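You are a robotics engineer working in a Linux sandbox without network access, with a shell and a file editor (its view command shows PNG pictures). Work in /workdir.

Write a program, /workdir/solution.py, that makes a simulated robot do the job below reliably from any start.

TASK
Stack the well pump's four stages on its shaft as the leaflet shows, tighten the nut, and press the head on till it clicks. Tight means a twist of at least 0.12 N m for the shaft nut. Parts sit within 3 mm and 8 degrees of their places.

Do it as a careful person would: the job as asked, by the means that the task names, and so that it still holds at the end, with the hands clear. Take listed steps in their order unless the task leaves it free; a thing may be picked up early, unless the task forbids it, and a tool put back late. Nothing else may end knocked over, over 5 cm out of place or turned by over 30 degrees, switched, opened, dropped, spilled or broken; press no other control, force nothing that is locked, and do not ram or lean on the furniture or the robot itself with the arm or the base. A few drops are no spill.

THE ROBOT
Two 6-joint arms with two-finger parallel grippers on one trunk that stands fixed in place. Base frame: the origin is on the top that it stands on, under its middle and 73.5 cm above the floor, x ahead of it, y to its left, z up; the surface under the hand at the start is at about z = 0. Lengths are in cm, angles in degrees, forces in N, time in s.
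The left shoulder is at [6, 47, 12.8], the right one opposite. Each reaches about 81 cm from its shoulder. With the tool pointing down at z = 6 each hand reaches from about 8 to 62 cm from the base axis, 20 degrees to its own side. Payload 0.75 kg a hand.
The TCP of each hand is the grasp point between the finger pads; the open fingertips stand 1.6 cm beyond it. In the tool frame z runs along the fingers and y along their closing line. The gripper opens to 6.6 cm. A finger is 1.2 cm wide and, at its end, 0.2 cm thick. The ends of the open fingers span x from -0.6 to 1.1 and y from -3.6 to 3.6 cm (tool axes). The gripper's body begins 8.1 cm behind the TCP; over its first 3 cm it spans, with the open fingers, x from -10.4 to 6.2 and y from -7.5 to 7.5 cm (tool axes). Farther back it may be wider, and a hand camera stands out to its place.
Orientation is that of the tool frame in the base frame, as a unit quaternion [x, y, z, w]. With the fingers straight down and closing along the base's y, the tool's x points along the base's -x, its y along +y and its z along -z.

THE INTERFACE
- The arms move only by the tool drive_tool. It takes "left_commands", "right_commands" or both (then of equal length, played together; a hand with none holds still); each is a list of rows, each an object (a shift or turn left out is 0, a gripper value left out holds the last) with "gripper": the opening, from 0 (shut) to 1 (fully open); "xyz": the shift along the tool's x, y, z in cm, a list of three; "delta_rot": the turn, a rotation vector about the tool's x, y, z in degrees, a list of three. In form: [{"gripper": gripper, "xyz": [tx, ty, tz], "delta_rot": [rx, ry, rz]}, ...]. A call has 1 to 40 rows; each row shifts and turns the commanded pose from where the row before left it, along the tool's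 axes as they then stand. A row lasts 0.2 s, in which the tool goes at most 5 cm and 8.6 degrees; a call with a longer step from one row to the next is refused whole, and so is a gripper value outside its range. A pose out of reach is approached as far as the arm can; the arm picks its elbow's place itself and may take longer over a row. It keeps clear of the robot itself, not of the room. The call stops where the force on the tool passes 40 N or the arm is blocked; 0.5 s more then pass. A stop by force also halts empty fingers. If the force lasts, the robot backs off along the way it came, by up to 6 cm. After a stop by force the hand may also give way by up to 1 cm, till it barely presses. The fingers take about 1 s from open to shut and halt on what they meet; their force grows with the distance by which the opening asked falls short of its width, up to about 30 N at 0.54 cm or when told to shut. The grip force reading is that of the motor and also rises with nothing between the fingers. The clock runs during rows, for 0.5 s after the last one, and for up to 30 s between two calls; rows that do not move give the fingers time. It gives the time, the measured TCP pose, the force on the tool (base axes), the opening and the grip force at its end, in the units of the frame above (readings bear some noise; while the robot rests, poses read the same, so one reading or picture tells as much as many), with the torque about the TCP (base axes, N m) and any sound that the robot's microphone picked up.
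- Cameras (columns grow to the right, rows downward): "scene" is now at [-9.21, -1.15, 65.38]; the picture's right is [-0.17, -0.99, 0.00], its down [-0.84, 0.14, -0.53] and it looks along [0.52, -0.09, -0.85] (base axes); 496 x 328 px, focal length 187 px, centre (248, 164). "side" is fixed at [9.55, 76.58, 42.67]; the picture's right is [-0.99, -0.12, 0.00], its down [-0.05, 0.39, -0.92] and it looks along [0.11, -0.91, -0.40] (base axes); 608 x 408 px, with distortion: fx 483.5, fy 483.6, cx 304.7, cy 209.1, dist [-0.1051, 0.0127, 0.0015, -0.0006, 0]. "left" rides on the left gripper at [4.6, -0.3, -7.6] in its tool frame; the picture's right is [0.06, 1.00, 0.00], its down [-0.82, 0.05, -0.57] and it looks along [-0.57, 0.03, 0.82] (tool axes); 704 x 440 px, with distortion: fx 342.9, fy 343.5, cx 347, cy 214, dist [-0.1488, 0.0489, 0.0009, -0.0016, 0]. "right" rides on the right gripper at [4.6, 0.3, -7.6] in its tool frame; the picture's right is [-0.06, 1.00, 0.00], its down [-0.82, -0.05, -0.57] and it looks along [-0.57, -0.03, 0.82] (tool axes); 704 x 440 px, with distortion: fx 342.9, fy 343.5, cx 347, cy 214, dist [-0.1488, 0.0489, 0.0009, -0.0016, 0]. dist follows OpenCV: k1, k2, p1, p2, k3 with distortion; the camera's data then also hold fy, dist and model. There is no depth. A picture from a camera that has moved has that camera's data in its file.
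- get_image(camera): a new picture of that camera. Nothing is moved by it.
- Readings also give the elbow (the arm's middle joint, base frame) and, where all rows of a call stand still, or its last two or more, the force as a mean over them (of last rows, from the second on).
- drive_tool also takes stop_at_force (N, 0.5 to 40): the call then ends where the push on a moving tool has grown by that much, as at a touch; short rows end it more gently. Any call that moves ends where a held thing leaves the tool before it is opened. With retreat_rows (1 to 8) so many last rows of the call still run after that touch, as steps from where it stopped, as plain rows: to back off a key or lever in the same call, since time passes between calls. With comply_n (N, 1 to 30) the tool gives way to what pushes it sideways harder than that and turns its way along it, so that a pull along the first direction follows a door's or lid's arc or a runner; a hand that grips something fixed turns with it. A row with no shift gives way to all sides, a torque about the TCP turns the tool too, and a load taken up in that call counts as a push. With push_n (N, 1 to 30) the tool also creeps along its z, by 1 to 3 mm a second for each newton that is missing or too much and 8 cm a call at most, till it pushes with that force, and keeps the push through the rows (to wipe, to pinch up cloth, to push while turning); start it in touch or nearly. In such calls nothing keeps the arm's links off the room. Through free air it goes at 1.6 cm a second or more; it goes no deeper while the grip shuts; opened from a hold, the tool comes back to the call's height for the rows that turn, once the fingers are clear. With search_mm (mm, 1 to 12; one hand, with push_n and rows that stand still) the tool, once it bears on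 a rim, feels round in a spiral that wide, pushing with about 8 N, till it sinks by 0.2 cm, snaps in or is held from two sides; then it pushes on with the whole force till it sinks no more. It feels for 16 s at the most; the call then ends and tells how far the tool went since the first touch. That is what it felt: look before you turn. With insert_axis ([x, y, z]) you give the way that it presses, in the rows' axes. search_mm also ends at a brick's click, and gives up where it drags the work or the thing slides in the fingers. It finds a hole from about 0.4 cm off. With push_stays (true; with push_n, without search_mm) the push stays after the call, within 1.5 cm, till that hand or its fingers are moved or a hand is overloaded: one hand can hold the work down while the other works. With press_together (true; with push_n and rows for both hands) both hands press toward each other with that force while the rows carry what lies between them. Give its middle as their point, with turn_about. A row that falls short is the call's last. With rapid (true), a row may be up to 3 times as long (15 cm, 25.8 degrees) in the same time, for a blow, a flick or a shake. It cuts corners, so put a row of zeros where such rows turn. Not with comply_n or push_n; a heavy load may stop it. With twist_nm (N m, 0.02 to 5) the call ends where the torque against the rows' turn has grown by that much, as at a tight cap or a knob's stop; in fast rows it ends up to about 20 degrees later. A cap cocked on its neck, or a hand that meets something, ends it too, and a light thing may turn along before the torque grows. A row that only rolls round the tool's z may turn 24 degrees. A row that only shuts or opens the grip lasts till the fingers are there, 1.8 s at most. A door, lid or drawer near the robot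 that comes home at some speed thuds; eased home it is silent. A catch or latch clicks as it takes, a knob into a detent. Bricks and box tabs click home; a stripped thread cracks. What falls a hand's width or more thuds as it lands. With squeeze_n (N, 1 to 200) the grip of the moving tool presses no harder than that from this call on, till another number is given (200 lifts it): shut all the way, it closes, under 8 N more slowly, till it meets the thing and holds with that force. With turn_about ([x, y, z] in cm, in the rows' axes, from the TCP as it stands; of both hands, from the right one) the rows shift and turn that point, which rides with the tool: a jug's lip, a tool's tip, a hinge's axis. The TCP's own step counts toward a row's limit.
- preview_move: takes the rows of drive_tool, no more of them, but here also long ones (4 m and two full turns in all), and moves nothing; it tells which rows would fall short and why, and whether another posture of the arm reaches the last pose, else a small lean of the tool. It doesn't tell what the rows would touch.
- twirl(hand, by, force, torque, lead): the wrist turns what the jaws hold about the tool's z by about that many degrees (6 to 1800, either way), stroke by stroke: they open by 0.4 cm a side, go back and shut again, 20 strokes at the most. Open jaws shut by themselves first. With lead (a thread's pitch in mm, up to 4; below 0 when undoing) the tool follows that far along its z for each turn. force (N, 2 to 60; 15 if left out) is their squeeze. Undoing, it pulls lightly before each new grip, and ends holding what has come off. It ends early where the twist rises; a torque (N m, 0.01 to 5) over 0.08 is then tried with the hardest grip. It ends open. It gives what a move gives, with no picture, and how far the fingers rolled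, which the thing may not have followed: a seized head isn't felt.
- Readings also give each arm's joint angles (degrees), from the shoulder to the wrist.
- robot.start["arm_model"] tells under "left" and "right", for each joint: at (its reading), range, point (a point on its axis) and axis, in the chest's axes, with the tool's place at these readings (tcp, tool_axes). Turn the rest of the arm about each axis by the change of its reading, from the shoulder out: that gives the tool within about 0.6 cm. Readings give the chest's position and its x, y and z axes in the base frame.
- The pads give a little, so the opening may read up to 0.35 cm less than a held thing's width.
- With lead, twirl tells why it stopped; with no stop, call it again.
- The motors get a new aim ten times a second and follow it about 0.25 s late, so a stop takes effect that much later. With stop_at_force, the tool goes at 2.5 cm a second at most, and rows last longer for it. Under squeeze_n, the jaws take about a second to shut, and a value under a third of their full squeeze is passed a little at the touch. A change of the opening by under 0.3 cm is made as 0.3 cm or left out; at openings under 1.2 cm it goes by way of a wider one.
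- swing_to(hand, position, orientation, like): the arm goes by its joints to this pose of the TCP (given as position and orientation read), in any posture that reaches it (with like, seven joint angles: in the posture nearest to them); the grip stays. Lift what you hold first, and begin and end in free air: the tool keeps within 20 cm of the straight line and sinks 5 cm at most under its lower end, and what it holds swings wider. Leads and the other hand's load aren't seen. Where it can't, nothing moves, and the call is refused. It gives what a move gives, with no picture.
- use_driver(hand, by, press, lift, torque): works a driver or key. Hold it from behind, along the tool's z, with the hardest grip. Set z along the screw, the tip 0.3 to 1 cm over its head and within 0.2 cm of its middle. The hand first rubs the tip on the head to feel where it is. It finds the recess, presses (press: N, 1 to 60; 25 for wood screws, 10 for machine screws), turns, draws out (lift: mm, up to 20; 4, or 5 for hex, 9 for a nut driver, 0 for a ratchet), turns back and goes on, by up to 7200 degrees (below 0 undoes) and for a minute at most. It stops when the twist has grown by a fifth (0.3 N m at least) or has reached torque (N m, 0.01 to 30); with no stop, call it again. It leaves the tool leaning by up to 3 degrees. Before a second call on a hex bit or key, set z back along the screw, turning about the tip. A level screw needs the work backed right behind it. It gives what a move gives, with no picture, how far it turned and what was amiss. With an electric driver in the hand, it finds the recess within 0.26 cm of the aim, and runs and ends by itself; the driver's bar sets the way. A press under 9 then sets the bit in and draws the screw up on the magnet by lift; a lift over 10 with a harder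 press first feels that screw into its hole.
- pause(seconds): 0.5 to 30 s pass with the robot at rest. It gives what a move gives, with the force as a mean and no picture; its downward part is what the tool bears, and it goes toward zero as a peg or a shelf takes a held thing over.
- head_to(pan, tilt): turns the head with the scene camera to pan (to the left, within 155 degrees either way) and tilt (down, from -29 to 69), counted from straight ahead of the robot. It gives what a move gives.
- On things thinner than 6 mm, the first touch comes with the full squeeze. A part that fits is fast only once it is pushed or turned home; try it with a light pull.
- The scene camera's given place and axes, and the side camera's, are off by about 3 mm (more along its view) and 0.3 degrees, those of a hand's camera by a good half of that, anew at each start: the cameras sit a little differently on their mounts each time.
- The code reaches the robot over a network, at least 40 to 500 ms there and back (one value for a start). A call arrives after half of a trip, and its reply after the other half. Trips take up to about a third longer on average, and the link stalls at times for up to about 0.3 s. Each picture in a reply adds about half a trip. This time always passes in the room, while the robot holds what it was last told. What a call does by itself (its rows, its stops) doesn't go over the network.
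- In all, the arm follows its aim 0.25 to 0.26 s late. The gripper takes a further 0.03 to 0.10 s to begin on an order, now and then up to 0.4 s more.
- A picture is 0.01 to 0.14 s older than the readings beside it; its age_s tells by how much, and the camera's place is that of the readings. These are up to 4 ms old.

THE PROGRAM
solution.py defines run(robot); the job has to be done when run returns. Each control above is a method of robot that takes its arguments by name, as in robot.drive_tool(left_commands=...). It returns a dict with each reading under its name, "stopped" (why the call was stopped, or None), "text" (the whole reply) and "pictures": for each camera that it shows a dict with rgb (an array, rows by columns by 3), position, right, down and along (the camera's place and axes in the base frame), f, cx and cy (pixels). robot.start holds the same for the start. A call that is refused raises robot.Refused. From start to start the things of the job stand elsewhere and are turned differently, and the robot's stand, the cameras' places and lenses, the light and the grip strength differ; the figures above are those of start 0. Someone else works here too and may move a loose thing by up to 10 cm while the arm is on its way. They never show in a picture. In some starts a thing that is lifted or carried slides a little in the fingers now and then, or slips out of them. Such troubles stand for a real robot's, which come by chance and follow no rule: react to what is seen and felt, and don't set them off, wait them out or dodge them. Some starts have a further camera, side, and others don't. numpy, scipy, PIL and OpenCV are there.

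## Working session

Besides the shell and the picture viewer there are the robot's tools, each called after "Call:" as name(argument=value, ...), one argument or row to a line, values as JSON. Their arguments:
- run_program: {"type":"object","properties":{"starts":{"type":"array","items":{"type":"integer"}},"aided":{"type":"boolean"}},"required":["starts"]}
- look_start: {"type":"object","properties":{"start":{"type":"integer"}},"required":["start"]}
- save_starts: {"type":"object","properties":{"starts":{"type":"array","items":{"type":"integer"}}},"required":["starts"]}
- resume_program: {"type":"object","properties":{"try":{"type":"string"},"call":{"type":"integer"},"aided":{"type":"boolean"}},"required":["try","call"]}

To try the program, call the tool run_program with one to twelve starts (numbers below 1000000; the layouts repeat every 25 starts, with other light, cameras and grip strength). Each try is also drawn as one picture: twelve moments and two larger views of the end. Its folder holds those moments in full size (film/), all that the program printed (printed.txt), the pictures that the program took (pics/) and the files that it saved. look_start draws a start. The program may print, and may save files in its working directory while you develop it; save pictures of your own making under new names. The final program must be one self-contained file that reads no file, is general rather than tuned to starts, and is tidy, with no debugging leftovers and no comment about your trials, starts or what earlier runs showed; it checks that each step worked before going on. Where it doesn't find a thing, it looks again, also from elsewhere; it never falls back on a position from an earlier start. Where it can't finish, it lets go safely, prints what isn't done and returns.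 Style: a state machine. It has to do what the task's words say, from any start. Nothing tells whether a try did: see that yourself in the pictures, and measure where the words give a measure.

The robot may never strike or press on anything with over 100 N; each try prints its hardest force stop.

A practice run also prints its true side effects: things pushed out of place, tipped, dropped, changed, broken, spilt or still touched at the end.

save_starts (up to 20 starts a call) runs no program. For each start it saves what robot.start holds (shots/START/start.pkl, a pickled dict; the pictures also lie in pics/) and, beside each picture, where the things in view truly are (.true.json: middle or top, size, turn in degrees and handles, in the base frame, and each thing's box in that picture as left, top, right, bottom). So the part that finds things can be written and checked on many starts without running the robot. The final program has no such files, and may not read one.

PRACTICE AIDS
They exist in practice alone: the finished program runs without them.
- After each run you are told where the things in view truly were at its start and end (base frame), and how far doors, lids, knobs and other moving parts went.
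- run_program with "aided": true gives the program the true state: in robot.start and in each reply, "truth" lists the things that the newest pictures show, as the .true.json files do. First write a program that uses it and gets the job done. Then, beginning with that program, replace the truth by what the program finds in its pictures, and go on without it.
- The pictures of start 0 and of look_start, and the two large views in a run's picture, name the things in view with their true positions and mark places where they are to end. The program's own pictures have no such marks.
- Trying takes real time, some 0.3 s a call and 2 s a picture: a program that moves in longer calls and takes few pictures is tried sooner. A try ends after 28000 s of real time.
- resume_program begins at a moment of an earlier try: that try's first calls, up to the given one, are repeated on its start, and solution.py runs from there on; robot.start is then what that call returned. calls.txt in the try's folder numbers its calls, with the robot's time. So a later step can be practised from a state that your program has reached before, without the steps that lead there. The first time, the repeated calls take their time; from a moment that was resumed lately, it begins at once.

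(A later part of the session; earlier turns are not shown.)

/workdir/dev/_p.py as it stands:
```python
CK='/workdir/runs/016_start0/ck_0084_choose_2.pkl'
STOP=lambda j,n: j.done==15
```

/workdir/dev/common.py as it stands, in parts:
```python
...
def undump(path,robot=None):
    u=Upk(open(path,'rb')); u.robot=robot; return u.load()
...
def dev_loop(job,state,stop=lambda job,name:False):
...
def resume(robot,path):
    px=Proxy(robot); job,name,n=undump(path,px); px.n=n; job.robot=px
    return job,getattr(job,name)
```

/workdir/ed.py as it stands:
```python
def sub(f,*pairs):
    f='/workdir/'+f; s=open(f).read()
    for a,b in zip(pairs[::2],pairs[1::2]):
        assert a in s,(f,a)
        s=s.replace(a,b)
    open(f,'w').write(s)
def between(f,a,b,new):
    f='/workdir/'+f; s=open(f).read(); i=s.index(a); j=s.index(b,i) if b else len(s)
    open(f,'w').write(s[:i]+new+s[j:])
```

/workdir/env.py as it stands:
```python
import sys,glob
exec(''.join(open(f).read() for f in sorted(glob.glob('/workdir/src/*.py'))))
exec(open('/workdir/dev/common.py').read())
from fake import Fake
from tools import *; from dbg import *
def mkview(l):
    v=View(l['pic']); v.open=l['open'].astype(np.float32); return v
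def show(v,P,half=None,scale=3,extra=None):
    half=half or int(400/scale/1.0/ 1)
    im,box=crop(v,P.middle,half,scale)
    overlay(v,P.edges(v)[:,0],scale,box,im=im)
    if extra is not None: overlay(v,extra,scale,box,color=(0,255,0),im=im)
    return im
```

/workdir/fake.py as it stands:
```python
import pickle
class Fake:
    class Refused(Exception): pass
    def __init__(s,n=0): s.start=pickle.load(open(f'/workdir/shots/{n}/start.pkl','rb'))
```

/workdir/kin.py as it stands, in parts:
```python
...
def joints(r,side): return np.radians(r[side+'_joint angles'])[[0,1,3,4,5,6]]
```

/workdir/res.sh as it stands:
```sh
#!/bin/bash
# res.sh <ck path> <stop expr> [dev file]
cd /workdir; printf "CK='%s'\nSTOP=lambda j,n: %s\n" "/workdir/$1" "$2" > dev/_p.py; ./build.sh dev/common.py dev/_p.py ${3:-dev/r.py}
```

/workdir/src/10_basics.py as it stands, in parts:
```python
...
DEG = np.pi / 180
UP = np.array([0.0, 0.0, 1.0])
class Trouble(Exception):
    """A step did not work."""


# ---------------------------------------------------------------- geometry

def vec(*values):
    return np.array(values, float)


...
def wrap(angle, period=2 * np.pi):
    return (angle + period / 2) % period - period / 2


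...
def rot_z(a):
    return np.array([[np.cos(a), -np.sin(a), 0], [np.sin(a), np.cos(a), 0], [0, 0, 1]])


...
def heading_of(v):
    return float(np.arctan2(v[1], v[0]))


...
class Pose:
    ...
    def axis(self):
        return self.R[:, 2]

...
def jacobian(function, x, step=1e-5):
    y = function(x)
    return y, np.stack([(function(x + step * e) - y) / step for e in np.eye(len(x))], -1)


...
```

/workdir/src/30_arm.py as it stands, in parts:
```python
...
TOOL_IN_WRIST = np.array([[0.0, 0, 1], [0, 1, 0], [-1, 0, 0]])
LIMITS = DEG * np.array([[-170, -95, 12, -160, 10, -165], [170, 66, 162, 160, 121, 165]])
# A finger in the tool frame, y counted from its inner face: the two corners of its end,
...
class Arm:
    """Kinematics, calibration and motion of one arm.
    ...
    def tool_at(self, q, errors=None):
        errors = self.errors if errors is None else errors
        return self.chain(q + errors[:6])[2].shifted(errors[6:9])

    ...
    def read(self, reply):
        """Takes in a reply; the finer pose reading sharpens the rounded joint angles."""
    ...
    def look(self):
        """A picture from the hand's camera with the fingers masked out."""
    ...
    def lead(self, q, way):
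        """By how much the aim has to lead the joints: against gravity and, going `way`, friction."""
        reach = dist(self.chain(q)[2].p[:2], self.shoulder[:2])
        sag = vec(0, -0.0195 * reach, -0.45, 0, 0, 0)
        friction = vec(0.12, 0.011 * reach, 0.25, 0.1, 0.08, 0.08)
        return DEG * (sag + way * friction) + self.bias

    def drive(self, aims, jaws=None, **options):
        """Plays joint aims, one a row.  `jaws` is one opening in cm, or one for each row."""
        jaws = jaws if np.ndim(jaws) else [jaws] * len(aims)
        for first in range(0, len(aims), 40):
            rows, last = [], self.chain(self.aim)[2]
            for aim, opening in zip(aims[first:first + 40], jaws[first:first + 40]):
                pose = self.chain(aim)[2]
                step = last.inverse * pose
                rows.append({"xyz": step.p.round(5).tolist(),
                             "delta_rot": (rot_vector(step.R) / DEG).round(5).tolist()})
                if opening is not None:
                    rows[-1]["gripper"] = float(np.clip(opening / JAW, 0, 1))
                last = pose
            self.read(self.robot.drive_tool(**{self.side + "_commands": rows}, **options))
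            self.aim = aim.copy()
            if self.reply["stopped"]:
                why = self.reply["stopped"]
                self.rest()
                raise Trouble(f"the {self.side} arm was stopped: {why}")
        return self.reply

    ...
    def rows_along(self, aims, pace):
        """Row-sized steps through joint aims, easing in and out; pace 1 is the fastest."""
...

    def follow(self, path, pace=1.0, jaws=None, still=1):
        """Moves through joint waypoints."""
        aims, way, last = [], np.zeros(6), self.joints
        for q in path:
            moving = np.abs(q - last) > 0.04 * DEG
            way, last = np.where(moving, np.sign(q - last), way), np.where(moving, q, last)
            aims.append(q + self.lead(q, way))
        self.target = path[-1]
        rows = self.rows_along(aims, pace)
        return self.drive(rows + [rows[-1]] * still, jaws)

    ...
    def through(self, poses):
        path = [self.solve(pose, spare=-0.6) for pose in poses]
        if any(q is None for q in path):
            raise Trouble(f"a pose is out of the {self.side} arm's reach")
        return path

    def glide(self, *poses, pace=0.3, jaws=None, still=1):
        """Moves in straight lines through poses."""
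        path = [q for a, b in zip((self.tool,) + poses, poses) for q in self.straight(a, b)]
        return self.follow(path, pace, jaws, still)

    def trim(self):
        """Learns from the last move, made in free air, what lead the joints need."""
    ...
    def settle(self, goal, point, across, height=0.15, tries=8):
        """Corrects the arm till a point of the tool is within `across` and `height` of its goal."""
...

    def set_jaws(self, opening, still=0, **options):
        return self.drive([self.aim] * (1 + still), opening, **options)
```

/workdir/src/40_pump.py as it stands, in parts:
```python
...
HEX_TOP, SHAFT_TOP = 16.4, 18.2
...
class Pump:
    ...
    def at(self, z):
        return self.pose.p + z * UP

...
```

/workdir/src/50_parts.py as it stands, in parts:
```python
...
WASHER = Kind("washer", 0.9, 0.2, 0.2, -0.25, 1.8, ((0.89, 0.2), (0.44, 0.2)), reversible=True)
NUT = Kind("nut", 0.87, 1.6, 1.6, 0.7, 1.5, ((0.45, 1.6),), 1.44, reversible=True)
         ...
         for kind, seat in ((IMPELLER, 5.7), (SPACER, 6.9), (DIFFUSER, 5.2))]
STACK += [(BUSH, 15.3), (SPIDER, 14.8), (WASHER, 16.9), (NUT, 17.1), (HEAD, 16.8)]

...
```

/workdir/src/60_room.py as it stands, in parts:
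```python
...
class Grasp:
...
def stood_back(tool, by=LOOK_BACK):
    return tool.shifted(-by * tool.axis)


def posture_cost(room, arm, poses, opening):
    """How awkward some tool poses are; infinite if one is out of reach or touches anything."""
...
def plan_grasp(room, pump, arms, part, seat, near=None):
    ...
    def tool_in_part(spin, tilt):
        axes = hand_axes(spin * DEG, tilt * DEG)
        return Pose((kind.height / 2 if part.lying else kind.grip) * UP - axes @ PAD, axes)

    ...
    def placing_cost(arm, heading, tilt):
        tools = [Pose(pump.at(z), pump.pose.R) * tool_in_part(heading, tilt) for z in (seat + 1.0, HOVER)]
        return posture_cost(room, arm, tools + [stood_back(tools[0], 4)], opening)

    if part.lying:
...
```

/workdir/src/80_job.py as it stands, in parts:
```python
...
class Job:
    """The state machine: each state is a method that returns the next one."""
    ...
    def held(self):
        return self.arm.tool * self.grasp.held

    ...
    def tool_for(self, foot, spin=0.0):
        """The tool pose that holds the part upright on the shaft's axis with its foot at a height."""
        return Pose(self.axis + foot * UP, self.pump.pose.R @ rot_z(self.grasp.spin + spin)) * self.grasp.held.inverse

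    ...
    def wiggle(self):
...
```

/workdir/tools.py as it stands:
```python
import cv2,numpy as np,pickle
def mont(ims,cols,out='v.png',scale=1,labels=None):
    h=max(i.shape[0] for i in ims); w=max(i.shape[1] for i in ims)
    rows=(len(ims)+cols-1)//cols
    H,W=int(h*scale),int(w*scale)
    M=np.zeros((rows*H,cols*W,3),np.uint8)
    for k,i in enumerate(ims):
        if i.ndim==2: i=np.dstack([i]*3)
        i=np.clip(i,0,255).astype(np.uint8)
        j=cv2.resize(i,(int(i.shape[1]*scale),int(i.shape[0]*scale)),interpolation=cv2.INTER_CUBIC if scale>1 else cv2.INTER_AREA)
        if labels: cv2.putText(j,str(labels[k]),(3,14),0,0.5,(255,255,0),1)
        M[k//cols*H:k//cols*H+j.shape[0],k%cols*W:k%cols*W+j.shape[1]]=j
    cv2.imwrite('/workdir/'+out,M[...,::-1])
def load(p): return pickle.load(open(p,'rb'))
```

View /workdir/v.png

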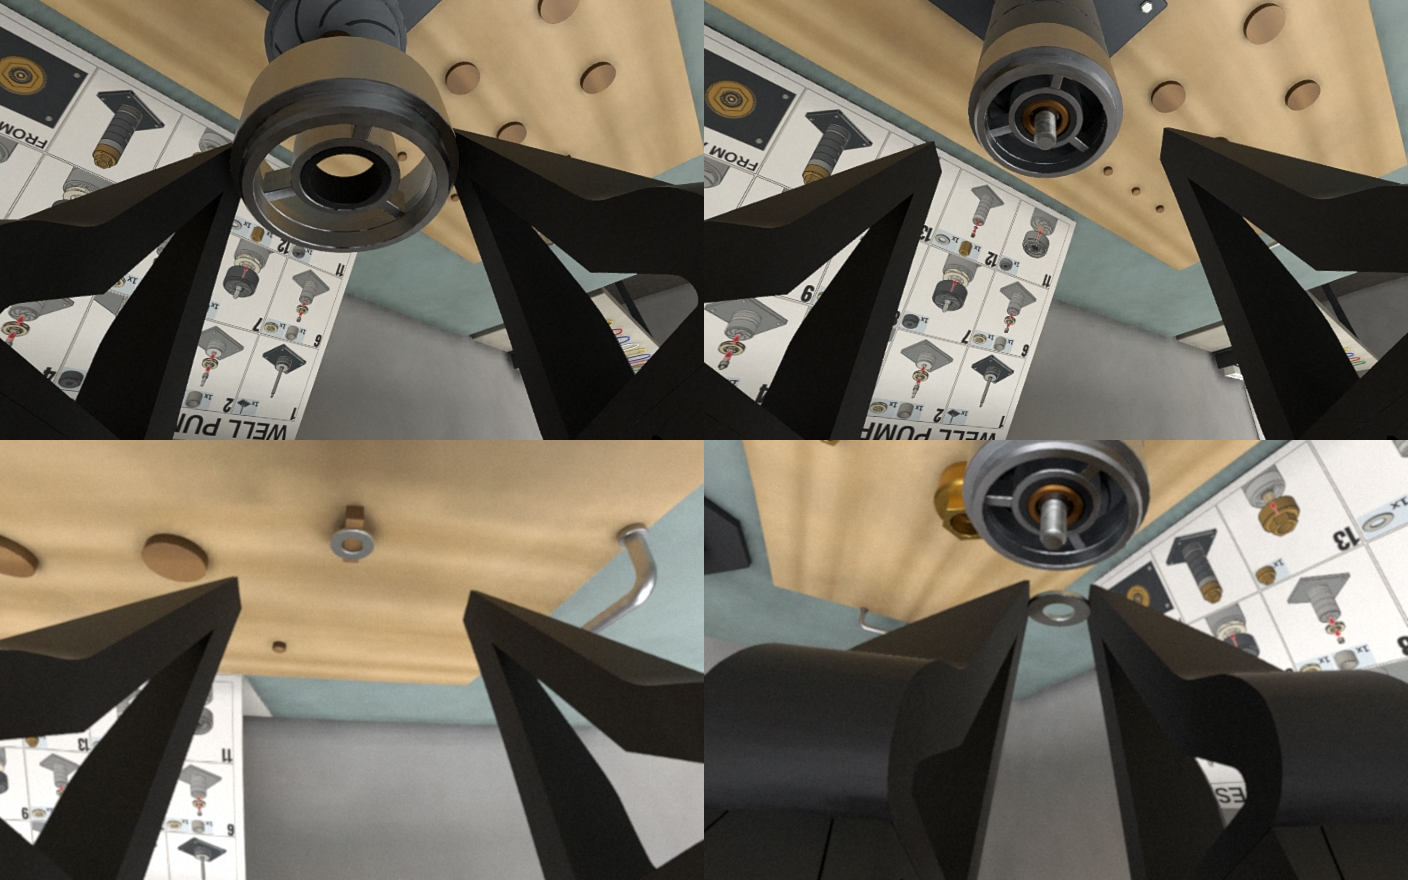

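```bash
cd /workdir; cat > /tmp/e.py <<'E'
import sys; sys.path.insert(0,'/workdir')
from ed import *
sub('src/10_basics.py','''    """A step did not work."""
''','''    """A step did not work."""


class Stopped(Trouble):
    """The robot ended a move early."""
''')
sub('src/30_arm.py','''raise Trouble(f"the {self.side} arm was stopped: {why}")''','''raise Stopped(f"the {self.side} arm was stopped: {why}")''',
'''def follow(self, path, pace=1.0, jaws=None, still=1):''','''def follow(self, path, pace=1.0, jaws=None, still=1, **options):''',
'''return self.drive(rows + [rows[-1]] * still, jaws)''','''return self.drive(rows + [rows[-1]] * still, jaws, **options)''',
'''def glide(self, *poses, pace=0.3, jaws=None, still=1):''','''def glide(self, *poses, pace=0.3, **options):''',
'''return self.follow(path, pace, jaws, still)''','''return self.follow(path, pace, **options)''',
'''    def set_jaws(''','''    def push(self, q, point, force):
        """From the posture q, leans on what a point of the tool touches with a force (N, world axes)."""
        _, J = jacobian(lambda z: self.tool_at(z)(point), q)
        give = J.T @ force / 100 / STIFFNESS
        rows = self.rows_along([q + self.lead(q, np.sign(give)) + give], 0.15)
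        return self.drive(rows + [rows[-1]] * 3)

    def set_jaws(''',
'''LIMITS = DEG''','''STIFFNESS = vec(43, 265, 227, 10.4, 37, 10.4)       # of the joints, N m per radian
LIMITS = DEG''')
sub('src/60_room.py','''        return posture_cost(room, arm, tools + [stood_back(tools[0], 4)], opening)
''','''        if kind is NUT:
            tools += [Pose(pump.at(SHAFT_TOP), pump.pose.R @ rot_z(-a)) * tool_in_part(heading, tilt)
                      for a in (STROKE / 2, STROKE)]
        return posture_cost(room, arm, tools + [stood_back(tools[0], 4)], opening)
''','''HOVER = ''','''STROKE = 120 * DEG              # how far the nut is turned with one grip
HOVER = ''')
sub('src/50_parts.py','(WASHER, 16.9), (NUT, 17.1)','(WASHER, 16.85), (NUT, 17.05)')
E
python3 /tmp/e.py
cat > dev/n1.py <<'E'
def tr(job,tag):
    a=job.arm; a.look(); print('   TRUTH',tag,[(t['name'],t['centre'],t['yaw'],t['tilt']) for t in a.reply.get('truth',[]) if t['name'] in('shaft nut','shaft washer') or 'head' in t['name']])
def st(job,tag):
    a=job.arm; r=a.reply; h=job.held
    print('  ',tag,'foot',(h.p-job.axis).round(2),'yaw %.1f'%(wrap(heading_of(h.R[:,0])-job.grasp.spin)/DEG),'tilt %.1f'%(np.arccos(min(h.axis[2],1))/DEG),'open',a.opening,'F',r[a.side+'_ft_force'],'M',r[a.side+'_moment'],'lag',((a.aim-a.joints)/DEG).round(2))
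_lower=Job.lower
def lower(self):
    arm,foot=self.arm,self.grasp.held.p
    if self.kind is WASHER:
        arm.glide(self.tool_for(SHAFT_TOP + 1.0)); arm.trim()
        arm.settle(self.tool_for(SHAFT_TOP + 0.5), foot, 0.06, 0.25)
        for k in range(4):
            arm.glide(self.tool_for(17.0),pace=0.1); st(self,'washer')
            if self.held.p[2]<17.7: break
            self.wiggle()
        return self.release
    if self.kind is NUT:
        arm.glide(self.tool_for(SHAFT_TOP + 1.0)); arm.trim()
        arm.settle(self.tool_for(SHAFT_TOP + 0.5), foot, 0.06, 0.25); st(self,'hover')
        arm.glide(self.tool_for(17.4),pace=0.1); st(self,'nut down'); tr(self,'down')
        self.wiggle(); st(self,'wiggled'); tr(self,'wiggled')
        return self.tighten
    arm.glide(self.tool_for(SHAFT_TOP + 1.0)); arm.trim()
    arm.settle(self.tool_for(SHAFT_TOP + 0.5), foot, 0.06, 0.25); st(self,'hover')
    for z in (17.8,17,16.2):
        arm.glide(self.tool_for(z),pace=0.1); st(self,'head down')
    tr(self,'head')
    return self.press
def tighten(self):
    arm=self.arm; h0=self.held.p[2]
    for k in range(36):
        h=max(h0-k*0.125/3,self.seat)
        try:
            arm.follow(arm.through([self.tool_for(h-0.3,-a) for a in np.linspace(0,STROKE,21)[1:]]),0.8,twist_nm=0.2); st(self,'turn %d'%k)
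        except Stopped as e:
            print(e); print(LAST[0]['text']); st(self,'stopped'); tr(self,'stop')
            if k>1: return self.release
        if k<3 or k%5==0: tr(self,'turn')
        arm.set_jaws(3.0)
        a0=-wrap(heading_of(self.held.R[:,0])-self.grasp.spin)
        arm.follow(arm.through([self.tool_for(h,-a) for a in np.linspace(a0,0,21)[1:]]),1.0); arm.trim(); st(self,'back')
        if k<2: tr(self,'back')
        arm.set_jaws(0)
    return self.release
def press(self):
    arm=self.arm; q=arm.joints.copy()
    for f in (8,14,20,26,32):
        try: r=arm.push(q,self.grasp.held.p,-f*UP)
        except Stopped as e: print(e); print(LAST[0]['text']); break
        st(self,'push %d'%f); print({k:v for k,v in r.items() if not k.startswith(('left','right','chest','pic','text','truth'))})
        if 'click' in r['text']: print(r['text']); break
    arm.follow([arm.joints],0.3); tr(self,'pressed')
    return self.release
LAST=[None]
_rest=Arm.rest
def rest(self): LAST[0]=self.reply; _rest(self)
Arm.rest=rest
Job.lower=lower; Job.tighten=tighten; Job.press=press
def run(robot):
    job,state=resume(robot,CK)
    dev_loop(job,state,STOP)
E
./res.sh runs/017_start0/ck_0404_lower_14.pkl "False" dev/n1.py; sed -n 400,406p runs/017_start0/calls.txt
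```

```text
1334 solution.py
400 676.6 s drive_tool
401 677.8 s drive_tool
402 679.8 s drive_tool
403 685.0 s drive_tool
404 685.1 s get_image
405 687.0 s drive_tool
406 688.0 s drive_tool
```

Call:
resume_program(
  try="017_start0",
  call=404,
  aided=true,
)

```text
start 0: the program ran to its end; ended at 1063 s after 155 calls; force stops 0; side effects: none; picture: runs/018_start0/film.png
truly, at the start (base frame, cm): stage impeller middle [25.2, 4.0, 2.4], turned -90.0 degrees; steel spacer middle [46.8, -2.2, 1.8], turned -55.0 degrees; stage diffuser middle [15.7, -31.3, 2.0], turned 87.0 degrees; stage impeller middle [25.2, 13.2, 2.4], turned -78.0 degrees; steel spacer middle [45.4, 10.1, 1.8], turned -84.0 degrees; stage diffuser middle [20.9, -15.3, 2.6], turned -47.0 degrees; stage impeller middle [34.4, 4.0, 2.4], turned -66.0 degrees; steel spacer middle [44.7, -7.5, 1.8], turned 57.0 degrees; stage diffuser middle [34.5, -38.9, 2.6], turned -98.0 degrees; stage impeller middle [34.4, 13.2, 2.4], turned -54.0 degrees; steel spacer middle [47.7, 21.4, 1.8], turned 51.0 degrees; stage diffuser middle [46.6, -43.0, 2.6], turned 53.0 degrees; bronze bush middle [15.8, 21.6, 0.8], turned -61.0 degrees; bearing spider middle [47.1, -21.1, 2.5], turned -9.0 degrees; shaft washer middle [32.2, 21.5, 2.1], turned -90.0 degrees; shaft nut middle [24.9, -24.2, 2.0], turned -24.0 degrees
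truly, at the end (base frame, cm): stage impeller middle [35.3, -9.9, 8.7], turned -150.0 degrees; steel spacer middle [35.3, -10.0, 7.5], turned -90.0 degrees; stage diffuser middle [35.2, -9.9, 13.7], turned 45.0 degrees; stage impeller middle [35.3, -9.9, 6.3], turned -90.0 degrees; steel spacer middle [35.3, -9.9, 12.3], turned -121.0 degrees; stage diffuser middle [35.3, -9.9, 6.6], turned -35.0 degrees; stage impeller middle [35.3, -9.9, 11.1], turned -90.0 degrees; steel spacer middle [35.3, -9.9, 9.9], turned 60.0 degrees; stage diffuser middle [35.2, -9.9, 11.3], turned -77.0 degrees; stage impeller middle [35.3, -9.9, 13.5], turned -91.0 degrees; steel spacer middle [35.3, -9.9, 14.6], turned 61.0 degrees; stage diffuser middle [35.3, -9.9, 9.0], turned 93.0 degrees; bronze bush middle [35.2, -9.9, 16.0], turned -104.0 degrees; bearing spider middle [35.2, -10.0, 16.0], turned -2.0 degrees; shaft washer middle [35.6, -11.6, 15.9], turned -160.0 degrees; shaft nut middle [35.3, -9.9, 17.6], turned 169.0 degrees
ooltilt 18 
[529] t=0 real=1441 choose 16
[529] t=0 real=1441 inspect 16
   head right mid [ 36.24 -24.59   3.22] yaw -22 tilt 0.2 sup 0.77  tooltilt 16 
[533] t=0 real=1448 pick 16
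   open 3.55 force 30.4 pad in part [0.05 0.08 3.11]
[539] t=1031 real=1457 carry 16
[540] t=1035 real=1468 line_up 16
   head right mid [ 35.02 -10.06  22.8 ] yaw 0 tilt 0.3 sup 0.91  tooltilt 16 ('axis', array([0., 0., 0.]))
[541] t=0 real=1470 lower 16
   hover foot [ 0.03  0.05 18.78] yaw -0.2 tilt 0.1 open 3.55 F [1.1, 1.2, -1.2] M [-0.05, 0.07, -0.02] lag [-0.07 -0.96 -0.39  0.12 -0.14 -0.35]
   head down foot [ 0.04  0.11 17.85] yaw 0.4 tilt 0.0 open 3.55 F [2.9, 3.4, -0.7] M [-0.1, 0.03, 0.0] lag [-0.07 -1.72 -0.02 -0.01 -0.36  0.12]
   head down foot [ 0.06  0.21 17.32] yaw 0.1 tilt 0.2 open 3.55 F [3.4, 5.4, 2.6] M [-0.03, 0.05, 0.03] lag [-0.11 -1.72  0.46 -0.19 -0.62 -0.04]
   head down foot [ 0.07  0.16 17.2 ] yaw 0.1 tilt 1.1 open 3.55 F [0.8, 2.7, 7.5] M [-0.2, 0.14, -0.04] lag [-0.2  -0.87  0.41 -0.17 -0.52 -0.07]
   TRUTH head [('shaft washer', [35.7, -11.6, 15.9], -159.0, 63), ('shaft nut', [35.3, -9.9, 17.6], 169.0, 0)]
[548] t=0 real=1535 press 16
   push 8 foot [-0.01  0.06 17.1 ] yaw 0.2 tilt 0.9 open 3.55 F [-0.1, 0.3, 8.2] M [0.27, -0.18, 0.0] lag [-0.06  0.46  0.01 -0.48  0.72  0.  ]
{'stopped': None, 't': 1047.5, 'head pan, tilt': [-9.6, 58.1]}
   push 14 foot [-0.11 -0.17 16.89] yaw 0.4 tilt 0.5 open 3.55 F [1.1, 2.4, 12.6] M [0.28, -0.18, -0.02] lag [-0.23  0.82  0.68 -0.25  0.52 -0.09]
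{'stopped': None, 't': 1049.7, 'head pan, tilt': [-9.6, 58.1]}
   push 20 foot [-0.12 -0.18 16.88] yaw 0.4 tilt 0.5 open 3.55 F [2.6, 3.5, 20.1] M [0.28, -0.1, -0.02] lag [-0.23  1.41  1.25 -0.55  1.01 -0.08]
{'stopped': None, 't': 1051.9, 'head pan, tilt': [-9.6, 58.1]}
   push 26 foot [-0.14 -0.23 16.82] yaw 0.4 tilt 0.9 open 3.55 F [3.8, 7.2, 26.1] M [0.22, -0.04, -0.05] lag [-0.45  1.99  1.74 -0.35  1.51 -0.32]
{'stopped': None, 't': 1054.1, 'head pan, tilt': [-9.6, 58.1]}
   push 32 foot [-0.29 -0.45 16.46] yaw 0.6 tilt 1.4 open 3.55 F [5.7, 7.5, 31.0] M [0.12, -0.05, -0.03] lag [-0.47  2.44  1.97 -0.55  1.74 -0.1 ]
{'stopped': None, 't': 1056.3, 'head pan, tilt': [-9.6, 58.1]}
   TRUTH pressed [('shaft washer', [35.6, -11.6, 15.9], -160.0, 60), ('shaft nut', [35.3, -9.9, 17.6], 169.0, 0)]
[555] t=0 real=1638 release 16
[558] t=1063 real=1655 check 16
  seated [-0.04  0.02 16.97] 0.8
   head right mid [ 35.06 -10.07  19.01] yaw -0 tilt 3.8 sup 0.80  tooltilt 16
```

```bash
cd /workdir; head -c 9000 runs/018_start0/printed.txt
```

```text
[404] t=685 real=0 lower 14
   washer foot [ 0.07 -0.07 18.3 ] yaw 0.2 tilt 1.3 open 1.7 F [3.9, -7.2, 5.5] M [0.07, 0.04, -0.03] lag [ 0.09 -0.99 -0.13 -0.21 -0.2   0.07]
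  wiggle [ 0.19 -0.23 18.25]
   washer foot [ 0.15 -0.16 18.24] yaw 0.1 tilt 1.8 open 1.7 F [3.3, -5.3, 3.2] M [-0.12, -0.06, -0.01] lag [-0.15 -0.85 -0.66  0.1   0.68 -0.2 ]
  wiggle [ 0.1  -0.07 18.25]
   washer foot [ 0.12 -0.15 18.22] yaw 0.1 tilt 1.8 open 1.7 F [2.4, -4.8, 7.9] M [0.09, 0.09, 0.0] lag [-0.08 -0.1  -0.76 -0.09  0.69 -0.12]
  wiggle [ 0.14 -0.23 18.23]
   washer foot [ 0.13 -0.22 18.23] yaw -0.0 tilt 1.9 open 1.7 F [3.4, -6.5, 3.6] M [-0.12, -0.03, 0.01] lag [-0.06 -0.87 -0.69 -0.1   0.83 -0.2 ]
  wiggle [ 0.14 -0.19 18.22]
[417] t=725 real=247 release 14
[420] t=729 real=258 check 14
  seated [ 0.01  0.01 16.9 ] 0.33
   washer left mid [35.21 -9.99 17.  ] yaw -150 tilt 0.7 sup 0.33 truth [35.8, -11.6, 16.0] yaw -152.0 tilt 71 tooltilt 32 
[421] t=0 real=260 choose 15
[422] t=734 real=265 inspect 15
   nut right mid [ 24.89 -24.2    2.1 ] yaw -54 tilt 0.3 sup 0.80 truth [24.9, -24.2, 2.0] yaw -24.0 tilt 0 tooltilt 16 
[426] t=0 real=274 pick 15
   open 1.41 force 29.9 pad in part [0.   0.   0.69]
[430] t=748 real=283 carry 15
[431] t=752 real=288 line_up 15
   nut right mid [ 35.24 -10.11  21.16] yaw -16 tilt 1.5 sup 0.92 truth [35.3, -10.0, 21.1] yaw 15.0 tilt 0 tooltilt 18 ('axis', array([-0.01, -0.01,  0.  ]))
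[432] t=0 real=289 lower 15
   hover foot [-0.02  0.06 18.83] yaw 0.2 tilt 0.2 open 1.41 F [0.1, 1.5, 1.5] M [-0.03, 0.09, 0.01] lag [-0.43  0.   -0.93 -0.04  0.02 -0.25]
   nut down foot [ 0.04 -0.02 17.72] yaw 0.4 tilt 0.2 open 1.41 F [2.8, 1.9, 4.5] M [-0.2, 0.11, 0.05] lag [-0.3  -1.05 -0.39  0.07 -0.57  0.04]
   TRUTH down [('shaft washer', [35.8, -11.6, 16.0], -152.0, 72), ('shaft nut', [35.2, -10.0, 18.5], 17.0, 0)]
  wiggle [ 0.04 -0.01 17.7 ]
   wiggled foot [ 0.04 -0.01 17.7 ] yaw 0.3 tilt 0.5 open 1.41 F [-7.6, -8.6, 3.6] M [0.04, -0.05, -0.05] lag [-0.26  0.72 -1.54 -0.24 -0.22 -0.05]
   TRUTH wiggled [('shaft washer', [35.8, -11.6, 16.0], -152.0, 72), ('shaft nut', [35.2, -10.0, 18.5], 16.0, 0)]
[438] t=0 real=342 tighten 15
   turn 0 foot [-0.06  0.09 17.68] yaw -119.6 tilt 0.5 open 1.41 F [-1.3, -3.1, -0.1] M [0.17, 0.04, 0.04] lag [-0.17  0.29 -1.36 -0.27  0.26  0.17]
   TRUTH turn [('shaft washer', [35.8, -11.6, 16.0], -153.0, 71), ('shaft nut', [35.2, -10.0, 18.4], -103.0, 0)]
   back foot [-0.06 -0.05 17.76] yaw -0.2 tilt 0.1 open 3.01 F [-3.6, -3.5, -0.9] M [0.03, -0.06, -0.03] lag [-0.36  0.14 -1.61  0.07  0.14 -0.42]
   TRUTH back [('shaft washer', [35.8, -11.6, 16.0], -153.0, 71), ('shaft nut', [35.2, -10.0, 18.4], -103.0, 0)]
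   turn 1 foot [-0.1   0.12 17.72] yaw -119.1 tilt 0.6 open 1.41 F [-4.0, -5.0, 1.9] M [-0.03, -0.05, 0.06] lag [-0.15  0.57 -1.57 -0.47  0.46  0.62]
   TRUTH turn [('shaft washer', [35.8, -11.6, 16.0], -153.0, 71), ('shaft nut', [35.2, -10.0, 18.4], 137.0, 0)]
   back foot [-0.02 -0.05 17.58] yaw 0.1 tilt 0.1 open 3.01 F [-2.7, -3.4, -2.1] M [0.01, -0.1, -0.01] lag [-0.36  0.04 -1.63  0.12  0.1  -0.28]
   TRUTH back [('shaft washer', [35.8, -11.6, 16.0], -153.0, 71), ('shaft nut', [35.2, -10.0, 18.4], 137.0, 0)]
   turn 2 foot [-0.07  0.11 17.55] yaw -119.6 tilt 0.3 open 1.42 F [-3.2, -2.9, 3.5] M [-0.1, 0.13, 0.02] lag [-0.18  0.2  -1.34 -0.28  0.08  0.19]
   TRUTH turn [('shaft washer', [35.8, -11.6, 16.0], -153.0, 71), ('shaft nut', [35.2, -10.0, 18.3], 17.0, 0)]
   back foot [ 0.09 -0.01 17.54] yaw -0.4 tilt 0.1 open 3.01 F [-3.3, -3.8, -2.2] M [0.06, -0.09, -0.02] lag [-0.38 -0.   -1.62  0.3   0.32 -0.69]
   turn 3 foot [-0.07  0.12 17.53] yaw -119.2 tilt 0.6 open 1.41 F [-0.6, -3.0, 0.0] M [0.11, 0.05, 0.08] lag [-0.13  0.49 -1.78 -0.3   0.69  0.33]
   back foot [-0.08 -0.12 17.6 ] yaw 0.3 tilt 0.1 open 3.01 F [-2.2, -4.0, -2.1] M [0.08, -0.09, 0.0] lag [-0.33  0.32 -1.99  0.19  0.29 -0.14]
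   turn 4 foot [-0.14  0.12 17.55] yaw -119.4 tilt 0.4 open 1.41 F [-4.5, -5.7, 3.1] M [-0.07, 0.05, 0.05] lag [-0.21  0.52 -1.66 -0.27  0.26  0.41]
   back foot [-0.04  0.1  17.49] yaw -0.2 tilt 0.3 open 3.01 F [-3.8, -3.4, -1.4] M [0.04, -0.08, -0.01] lag [-0.57  0.33 -2.09  0.38  0.75 -0.59]
   turn 5 foot [ 0.06  0.09 17.44] yaw -119.6 tilt 0.4 open 1.42 F [-0.5, -3.2, 0.8] M [0.01, -0.12, 0.05] lag [-0.12  0.43 -1.74 -0.09  0.67  0.2 ]
   TRUTH turn [('shaft washer', [35.7, -11.6, 15.9], -154.0, 70), ('shaft nut', [35.3, -9.9, 18.2], 17.0, 0)]
   back foot [-0.03  0.02 17.52] yaw -0.1 tilt 0.1 open 3.02 F [-3.9, -3.1, -1.4] M [0.05, -0.09, -0.05] lag [-0.53  0.19 -1.78  0.36  0.33 -0.66]
   turn 6 foot [-0.04  0.11 17.49] yaw -119.8 tilt 0.6 open 1.41 F [-2.2, -3.5, 1.4] M [0.05, -0.18, 0.03] lag [-0.24  0.57 -1.72 -0.14  0.56 -0.19]
   back foot [-0.02  0.04 17.44] yaw 0.2 tilt 0.2 open 3.01 F [-2.4, -1.4, -1.0] M [0.04, -0.02, -0.04] lag [-0.46  0.23 -1.92  0.12  0.5  -0.29]
   turn 7 foot [-0.    0.11 17.39] yaw -119.4 tilt 0.5 open 1.42 F [0.4, -0.4, 0.0] M [-0.07, 0.01, 0.09] lag [-0.17  0.54 -1.8  -0.27  0.7   0.35]
   back foot [-0.08 -0.15 17.37] yaw 0.2 tilt 0.2 open 3.02 F [-2.7, -2.3, -0.8] M [0.05, -0.09, -0.04] lag [-0.46  0.41 -2.19  0.32  0.39 -0.17]
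   turn 8 foot [-0.18  0.17 17.36] yaw -119.8 tilt 0.5 open 1.41 F [-2.9, -4.1, 2.1] M [-0.03, -0.09, 0.08] lag [-0.34  0.45 -1.6  -0.33  0.14  0.04]
   back foot [-0.05  0.01 17.33] yaw -0.0 tilt 0.0 open 3.01 F [-3.4, -3.3, -1.5] M [0.06, -0.08, -0.04] lag [-0.52  0.37 -2.18  0.27  0.52 -0.34]
   turn 9 foot [-0.01  0.11 17.32] yaw -120.2 tilt 0.4 open 1.41 F [-2.0, -5.1, 0.6] M [0.16, 0.0, 0.04] lag [-0.26  0.35 -1.54 -0.1   0.13 -0.32]
   back foot [-0.09  0.02 17.37] yaw 0.1 tilt 0.0 open 3.01 F [-3.7, -3.7, -1.8] M [0.02, -0.12, -0.02] lag [-0.6   0.42 -2.11  0.32  0.4  -0.4 ]
   turn 10 foot [-0.02  0.13 17.33] yaw -119.7 tilt 0.5 open 1.42 F [-1.3, -4.3, 1.3] M [-0.02, -0.09, 0.03] lag [-0.3   0.63 -1.8  -0.15  0.44  0.13]
   TRUTH turn [('shaft washer', [35.7, -11.6, 15.9], -156.0, 67), ('shaft nut', [35.3, -9.9, 18.0], 136.0, 0)]
   back foot [-0.01 -0.03 17.3 ] yaw -0.1 tilt 0.2 open 3.02 F [-2.2, -2.8, -0.8] M [0.02, -0.02, -0.03] lag [-0.55  0.59 -2.39  0.33  0.69 -0.45]
   turn 11 foot [-0.06  0.13 17.26] yaw -120.1 tilt 0.2 open 1.41 F [-1.8, -5.1, 1.1] M [0.05, -0.12, 0.04] lag [-0.37  0.33 -1.37 -0.11 -0.17 -0.19]
   back foot [-0.21  0.07 17.27] yaw 0.0 tilt 0.3 open 3.01 F [-3.6, -3.2, -2.1] M [0.03, -0.06, -0.03] lag [-0.73  0.5  -2.21  0.17  0.3  -0.62]
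   turn 12 foot [ 0.01  0.11 17.26] yaw -119.9 tilt 0.4 open 1.42 F [-1.0, -3.8, 2.3] M [0.05, -0.09, 0.07] lag [-0.36  0.63 -1.74 -0.18  0.24 -0.18]
   back foot [-0.01  0.03 17.16] yaw 0.0 tilt 0.0 open 3.02 F [-3.6, -2.0, -1.1] M [0.06, -0.06, -0.04] lag [-0.67  0.49 -2.31  0.24  0.55 -0.48]
   turn 13 foot [-0.    0.13 17.11] yaw -119.6 tilt 0.4 open 1.42 F [-1.0, -2.3, 1.7] M [-0.03, -0.09, 0.08] lag [-0.35  0.62 -1.93 -0.3   0.49  0.17]
   back foot [-0.03  0.04 17.26] yaw 0.1 tilt 0.2 open 3.02 F [-3.8, -3.6, -2.9] M [0.05, -0.06, -0.07] lag [-0.72  0.28 -1.73  0.27 -0.07 -0.59]
   turn 14 foot [ 0.01  0.12 17.21] yaw -119.3 tilt 0.8 open 1.42 F [-1.0, -3.0, 4.6] M [-0.04, -0.02, 0.05] lag [-0.41  0.91 -2.06 -0.15  0.68  0.24]
   back foot [-0.01  0.03 17.18] yaw 0.0 tilt 0.1 open 3.02 F [-3.0, -3.7, -0.6] M [-0.01, -0.04, 0.01] lag [-0.74  0.44 -1.96  0.29  0.22 -0.56]
   turn 15 foot [-0.03  0.14 17.12] yaw -119.2 tilt 0.6 open 1.41 F [-1.3, -2.5, 2.7] M [0.03, -0.06, 0.0] lag [-0.47  0.84 -1.97 -0.18  0.58  0.3 ]
   TRUTH turn [('shaft washer', [35.7, -11.6, 15.9], -157.0, 66), ('shaft nut', [35.3, -9.9, 17.8], -103.0, 0)]
   back foot [-0.07 -0.01 17.04] yaw -0.2 tilt 0.2 open 3.01 F [-3.0, -2.7, -0.8] M [0.0, -0.05, -0.04] lag [-0.75  0.73 -2.53  0.21  0.72 -0.65]
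   turn 16 foot [-0.06  0.14 16.99] yaw -119.7 tilt 0.3 open 1.41 F [-2.2, -3.9, 0.8] M [0.09, 0.08, 0.07] lag [-0.49  0.49 -1.62 -0.3   0.05  0.04]
   back foot [-0.03 -0.01 17.  ] yaw 0.1 tilt 0.2 open 3.01 F [-3.5, -3.1, -1.1] M [0.0, -0.12, 0.01] lag [-0.81  0.48 -2.17  0.37  0.32 -0.63]
   turn 17 foot [-0.08  0.15 16.94] yaw -119.8 tilt 0.3 open 1.41 F [-1.9, -3.8, 0.4] M [0.15, -0.05, 0.06] lag [-0.56  0.29 -1.42 -0.24 -0.24 -0.08]
   back foot [-0.01  0.02 17.12] yaw -0.1 tilt 0.2 open 3.01 F [-2.3, -3.4, -1.7] M [0.03, -0.07, -0.08] lag [-0.83  0.43 -1.92  0.39  0.09 -0.85]
   turn 18 foot [-0.04  0.15 17.06] yaw -119.5 tilt 0.5 open 1.41 F [-2.0, -4.1, 0.8] M [0.14, 0.07, 0.06] lag [-0.52  0.67 -1.73 -0.23  0.23  0.  ]
   back foot [ 0.17 -0.03 16.95] yaw 0.3 tilt 0.3 open 3.01 F [-4.1, -3.6, -2.4] M [0.03, -0.08, -0.05] lag [-0.49  0.04 -1.64  0.06 -0.12 -0.2 ]
   !call 523 drive_tool stopped in row 17 (right hand): the torque grew by the amount asked; the commanded pose is now the measured one | t: 1009.5 left_position: [29.88, 51.59, 25.39] left_orientation: [-0.08, 0.996, 0.01, 0.033] left_ft_force: [0.0, 0.8, -0.1] left_ | []
the right arm was stopped: stopped in row 17 (
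```

View /workdir/runs/018_start0/film.png

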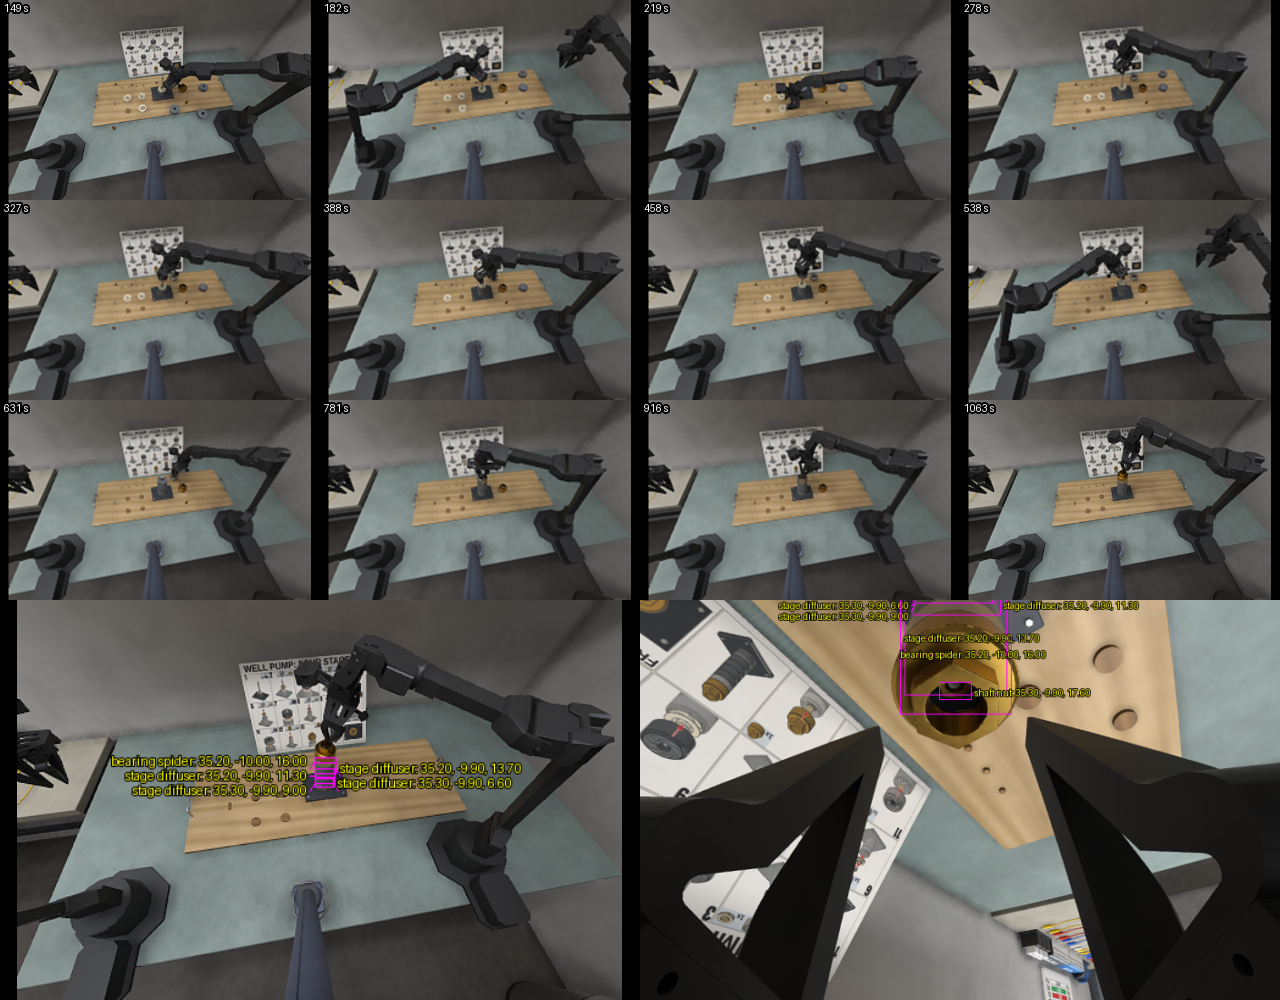

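```bash
cd /workdir; tail -c +8800 runs/018_start0/printed.txt | head -c 3500; echo; grep -E "^\[" runs/017_start0/printed.txt | awk '{print $1,$3,$4,$5}' | tr '\n' ';' | head -c 4500; echo; for d in runs/008_start* runs/005_start*; do stat -c '%y %n' $d/printed.txt $d/solution.py; done; ls runs/018_start0/film
```

```text
the measured one | t: 1009.5 left_position: [29.88, 51.59, 25.39] left_orientation: [-0.08, 0.996, 0.01, 0.033] left_ft_force: [0.0, 0.8, -0.1] left_ | []
the right arm was stopped: stopped in row 17 (right hand): the torque grew by the amount asked; the commanded pose is now the measured one
t: 1009.5
left_position: [29.88, 51.59, 25.39]
left_orientation: [-0.08, 0.996, 0.01, 0.033]
left_ft_force: [0.0, 0.8, -0.1]
left_moment: [0.0, -0.02, 0.0]
left_gripper_width: 2.9
left_finger_force: 0.1
left_joint angles: [-10.2, -24.3, 0.0, 109.1, -0.8, 91.4, -1.1]
left_elbow: [-0.81, 45.79, 42.59]
right_position: [34.74, -9.83, 19.33]
right_orientation: [-0.17, 0.973, 0.032, 0.153]
right_ft_force: [-0.1, 0.8, 4.8]
right_moment: [-0.15, 0.0, -0.13]
right_gripper_width: 1.41
right_finger_force: 30.0
right_joint angles: [56.6, 11.7, 0.0, 83.4, -10.8, 70.3, 39.1]
right_elbow: [12.51, -37.1, 40.99]
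right joints allow a turn about the tool's z of: [130.0, -210.0]
chest position: [-0.0, -0.0, 12.8]
chest axes: [[1.0, 0.0, 0.0001], [0.0, 1.0, 0.0], [-0.0001, 0.0, 1.0]]
head pan, tilt: [-9.6, 58.1]
stopped in row 17 (right hand): the torque grew by the amount asked; the commanded pose is now the measured one
   stopped foot [-0.12  0.07 16.95] yaw -87.3 tilt 0.5 open 1.41 F [-7.0, -9.6, -4.2] M [-0.01, -0.08, 0.04] lag [-0.33 -0.5  -1.13 -0.41 -0.57  0.38]
   TRUTH stop [('shaft washer', [35.7, -11.6, 15.9], -158.0, 65), ('shaft nut', [35.3, -9.9, 17.6], 169.0, 0)]
[525] t=0 real=1429 release 15
[528] t=1015 real=1440 check 15
  seated [-0.02  0.02 17.01] 0.53
   nut right mid [35.17 -9.97 17.81] yaw -17 tilt 1.2 sup 0.53 truth [35.3, -9.9, 17.6] yaw 169.0 tilt 0 tooltilt 18 
[529] t=0 real=1441 choose 16
[529] t=0 real=1441 inspect 16
   head right mid [ 36.24 -24.59   3.22] yaw -22 tilt 0.2 sup 0.77  tooltilt 16 
[533] t=0 real=1448 pick 16
   open 3.55 force 30.4 pad in part [0.05 0.08 3.11]
[539] t=1031 real=1457 carry 16
[540] t=1035 real=1468 line_up 16
   head right mid [ 35.02 -10.06  22.8 ] yaw 0 tilt 0.3 sup 0.91  tooltilt 16 ('axis', array([0., 0., 0.]))
[541] t=0 real=1470 lower 16
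   hover foot [ 0.03  0.05 18.78] yaw -0.2 tilt 0.1 open 3.55 F [1.1, 1.2, -1.2] M [-0.05, 0.07, -0.02] lag [-0.07 -0.96 -0.39  0.12 -0.14 -0.35]
   head down foot [ 0.04  0.11 17.85] yaw 0.4 tilt 0.0 open 3.55 F [2.9, 3.4, -0.7] M [-0.1, 0.03, 0.0] lag [-0.07 -1.72 -0.02 -0.01 -0.36  0.12]
   head down foot [ 0.06  0.21 17.32] yaw 0.1 tilt 0.2 open 3.55 F [3.4, 5.4, 2.6] M [-0.03, 0.05, 0.03] lag [-0.11 -1.72  0.46 -0.19 -0.62 -0.04]
   head down foot [ 0.07  0.16 17.2 ] yaw 0.1 tilt 1.1 open 3.55 F [0.8, 2.7, 7.5] M [-0.2, 0.14, -0.04] lag [-0.2  -0.87  0.41 -0.17 -0.52 -0.07]
   TRUTH head [('shaft washer', [35.7, -11.6, 15.9], -159.0, 63), ('shaft nut', [35.3, -9.9, 17.6], 169.0, 0)]
[548] t=0 real=1535 press 16
   push 8 foot [-0.01  0.06 17.1 ] yaw 0.2 tilt 0.9 open 3.55 F [-0.1, 0.3, 8.2] M [0.27, -0.18, 0.0] lag [-0.06  0.46  0.01 -0.48  0.72  0.  ]
{'stopped': None, 't': 1047.5, 'head pan, tilt': [-9.6, 58.1]}
   push 14 foot [-0.11 -0.17 16.89] yaw 0.4 tilt 0.5 open 3.55 F [1.1, 2.4, 12.6] M [0.28, -0.18, -0.02] lag [-0.23  0.82  0.68 -0.25  0.52 -0.09]
{'stopped': None, 't': 1049.7, 'head pan, tilt': [-9.6, 58.1]}
   push 20 foot [-0.12 -0.18 16.88] yaw 0.4 tilt 0.5 open 3.55 F [2.6, 3.5, 20.1] M [0.28, -0.1, -0.02] lag [-0.23  1.41  1.25 -0.55  1.01 -0.08]
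{'stopped': None, 't': 1051.9, 'head pan, tilt': [-9.6, 58.1]}
   push 26 foot [-0.14 -0.23 16.82] 
[84] real=0 choose 2;[85] real=7 inspect 2;[87] real=15 pick 2;[93] real=29 carry 2;[94] real=35 line_up 2;[95] real=36 lower 2;[109] real=83 release 2;[112] real=90 check 2;[113] real=92 choose 3;[114] real=98 inspect 3;[116] real=106 pick 3;[121] real=117 carry 3;[122] real=124 line_up 3;[123] real=126 lower 3;[138] real=158 release 3;[141] real=166 check 3;[142] real=168 choose 4;[142] real=170 inspect 4;[144] real=175 pick 4;[149] real=187 carry 4;[150] real=192 line_up 4;[151] real=193 lower 4;[164] real=224 release 4;[167] real=231 check 4;[168] real=232 choose 5;[168] real=234 inspect 5;[170] real=241 pick 5;[175] real=252 carry 5;[176] real=260 line_up 5;[177] real=261 lower 5;[192] real=312 release 5;[195] real=319 check 5;[196] real=321 choose 6;[196] real=321 inspect 6;[198] real=326 pick 6;[205] real=337 carry 6;[206] real=342 line_up 6;[207] real=344 lower 6;[219] real=371 release 6;[222] real=377 check 6;[223] real=379 choose 7;[224] real=384 inspect 7;[226] real=390 pick 7;[232] real=400 carry 7;[233] real=405 line_up 7;[234] real=406 lower 7;[248] real=435 release 7;[251] real=441 check 7;[252] real=442 choose 8;[253] real=448 inspect 8;[255] real=452 pick 8;[259] real=460 carry 8;[260] real=466 line_up 8;[261] real=467 lower 8;[271] real=497 release 8;[274] real=509 check 8;[275] real=511 choose 9;[275] real=511 inspect 9;[277] real=516 pick 9;[282] real=527 carry 9;[283] real=532 line_up 9;[284] real=533 lower 9;[295] real=558 release 9;[298] real=571 check 9;[299] real=573 choose 10;[300] real=577 inspect 10;[302] real=582 pick 10;[307] real=590 carry 10;[308] real=597 line_up 10;[309] real=598 lower 10;[315] real=620 release 10;[318] real=631 check 10;[319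] real=633 choose 11;[320] real=640 inspect 11;[322] real=647 pick 11;[328] real=661 carry 11;[329] real=669 line_up 11;[330] real=671 lower 11;[342] real=704 release 11;[345] real=726 check 11;[346] real=728 choose 12;[346] real=728 inspect 12;[348] real=735 pick 12;[353] real=750 carry 12;[354] real=757 line_up 12;[355] real=759 lower 12;[365] real=806 release 12;[368] real=828 check 12;[369] real=830 choose 13;[369] real=830 inspect 13;[371] real=837 pick 13;[375] real=852 carry 13;[376] real=861 line_up 13;[377] real=863 lower 13;[388] real=910 release 13;[391] real=936 check 13;[392] real=938 choose 14;[393] real=944 inspect 14;[395] real=951 pick 14;[402] real=965 carry 14;[403] real=974 line_up 14;[404] real=975 lower 14;
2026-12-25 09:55:29.795423242 +0000 runs/008_start0/printed.txt
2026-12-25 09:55:29.148131582 +0000 runs/008_start0/solution.py
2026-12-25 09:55:24.946497231 +0000 runs/008_start1/printed.txt
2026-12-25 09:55:24.306696103 +0000 runs/008_start1/solution.py
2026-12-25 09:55:28.651619967 +0000 runs/008_start4/printed.txt
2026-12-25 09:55:27.697517235 +0000 runs/008_start4/solution.py
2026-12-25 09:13:25.280857426 +0000 runs/005_start1/printed.txt
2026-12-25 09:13:24.444540357 +0000 runs/005_start1/solution.py
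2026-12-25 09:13:27.445851685 +0000 runs/005_start4/printed.txt
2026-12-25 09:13:26.855750770 +0000 runs/005_start4/solution.py
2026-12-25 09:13:27.101893774 +0000 runs/005_start6/printed.txt
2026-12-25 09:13:26.480127416 +0000 runs/005_start6/solution.py
00_149s.png
01_182s.png
02_219s.png
03_278s.png
04_327s.png
05_388s.png
06_458s.png
07_538s.png
08_631s.png
09_781s.png
10_916s.png
11_1063s.png
```

```bash
cd /workdir; cat > /tmp/a.py <<'E'
exec(open('/workdir/env.py').read())
L=undump('runs/018_start0/log.pkl')
ims=[]
for l in L[-4:]:
    v=mkview(l); print(l['state'],l['done'])
    ims.append(v.rgb)
mont(ims,2,scale=1)
E
python3 /tmp/a.py; ls *.png
```

```text
line_up 16
lower 16
press 16
check 16
m_scene.png
m_side.png
v.png
v2.png
```

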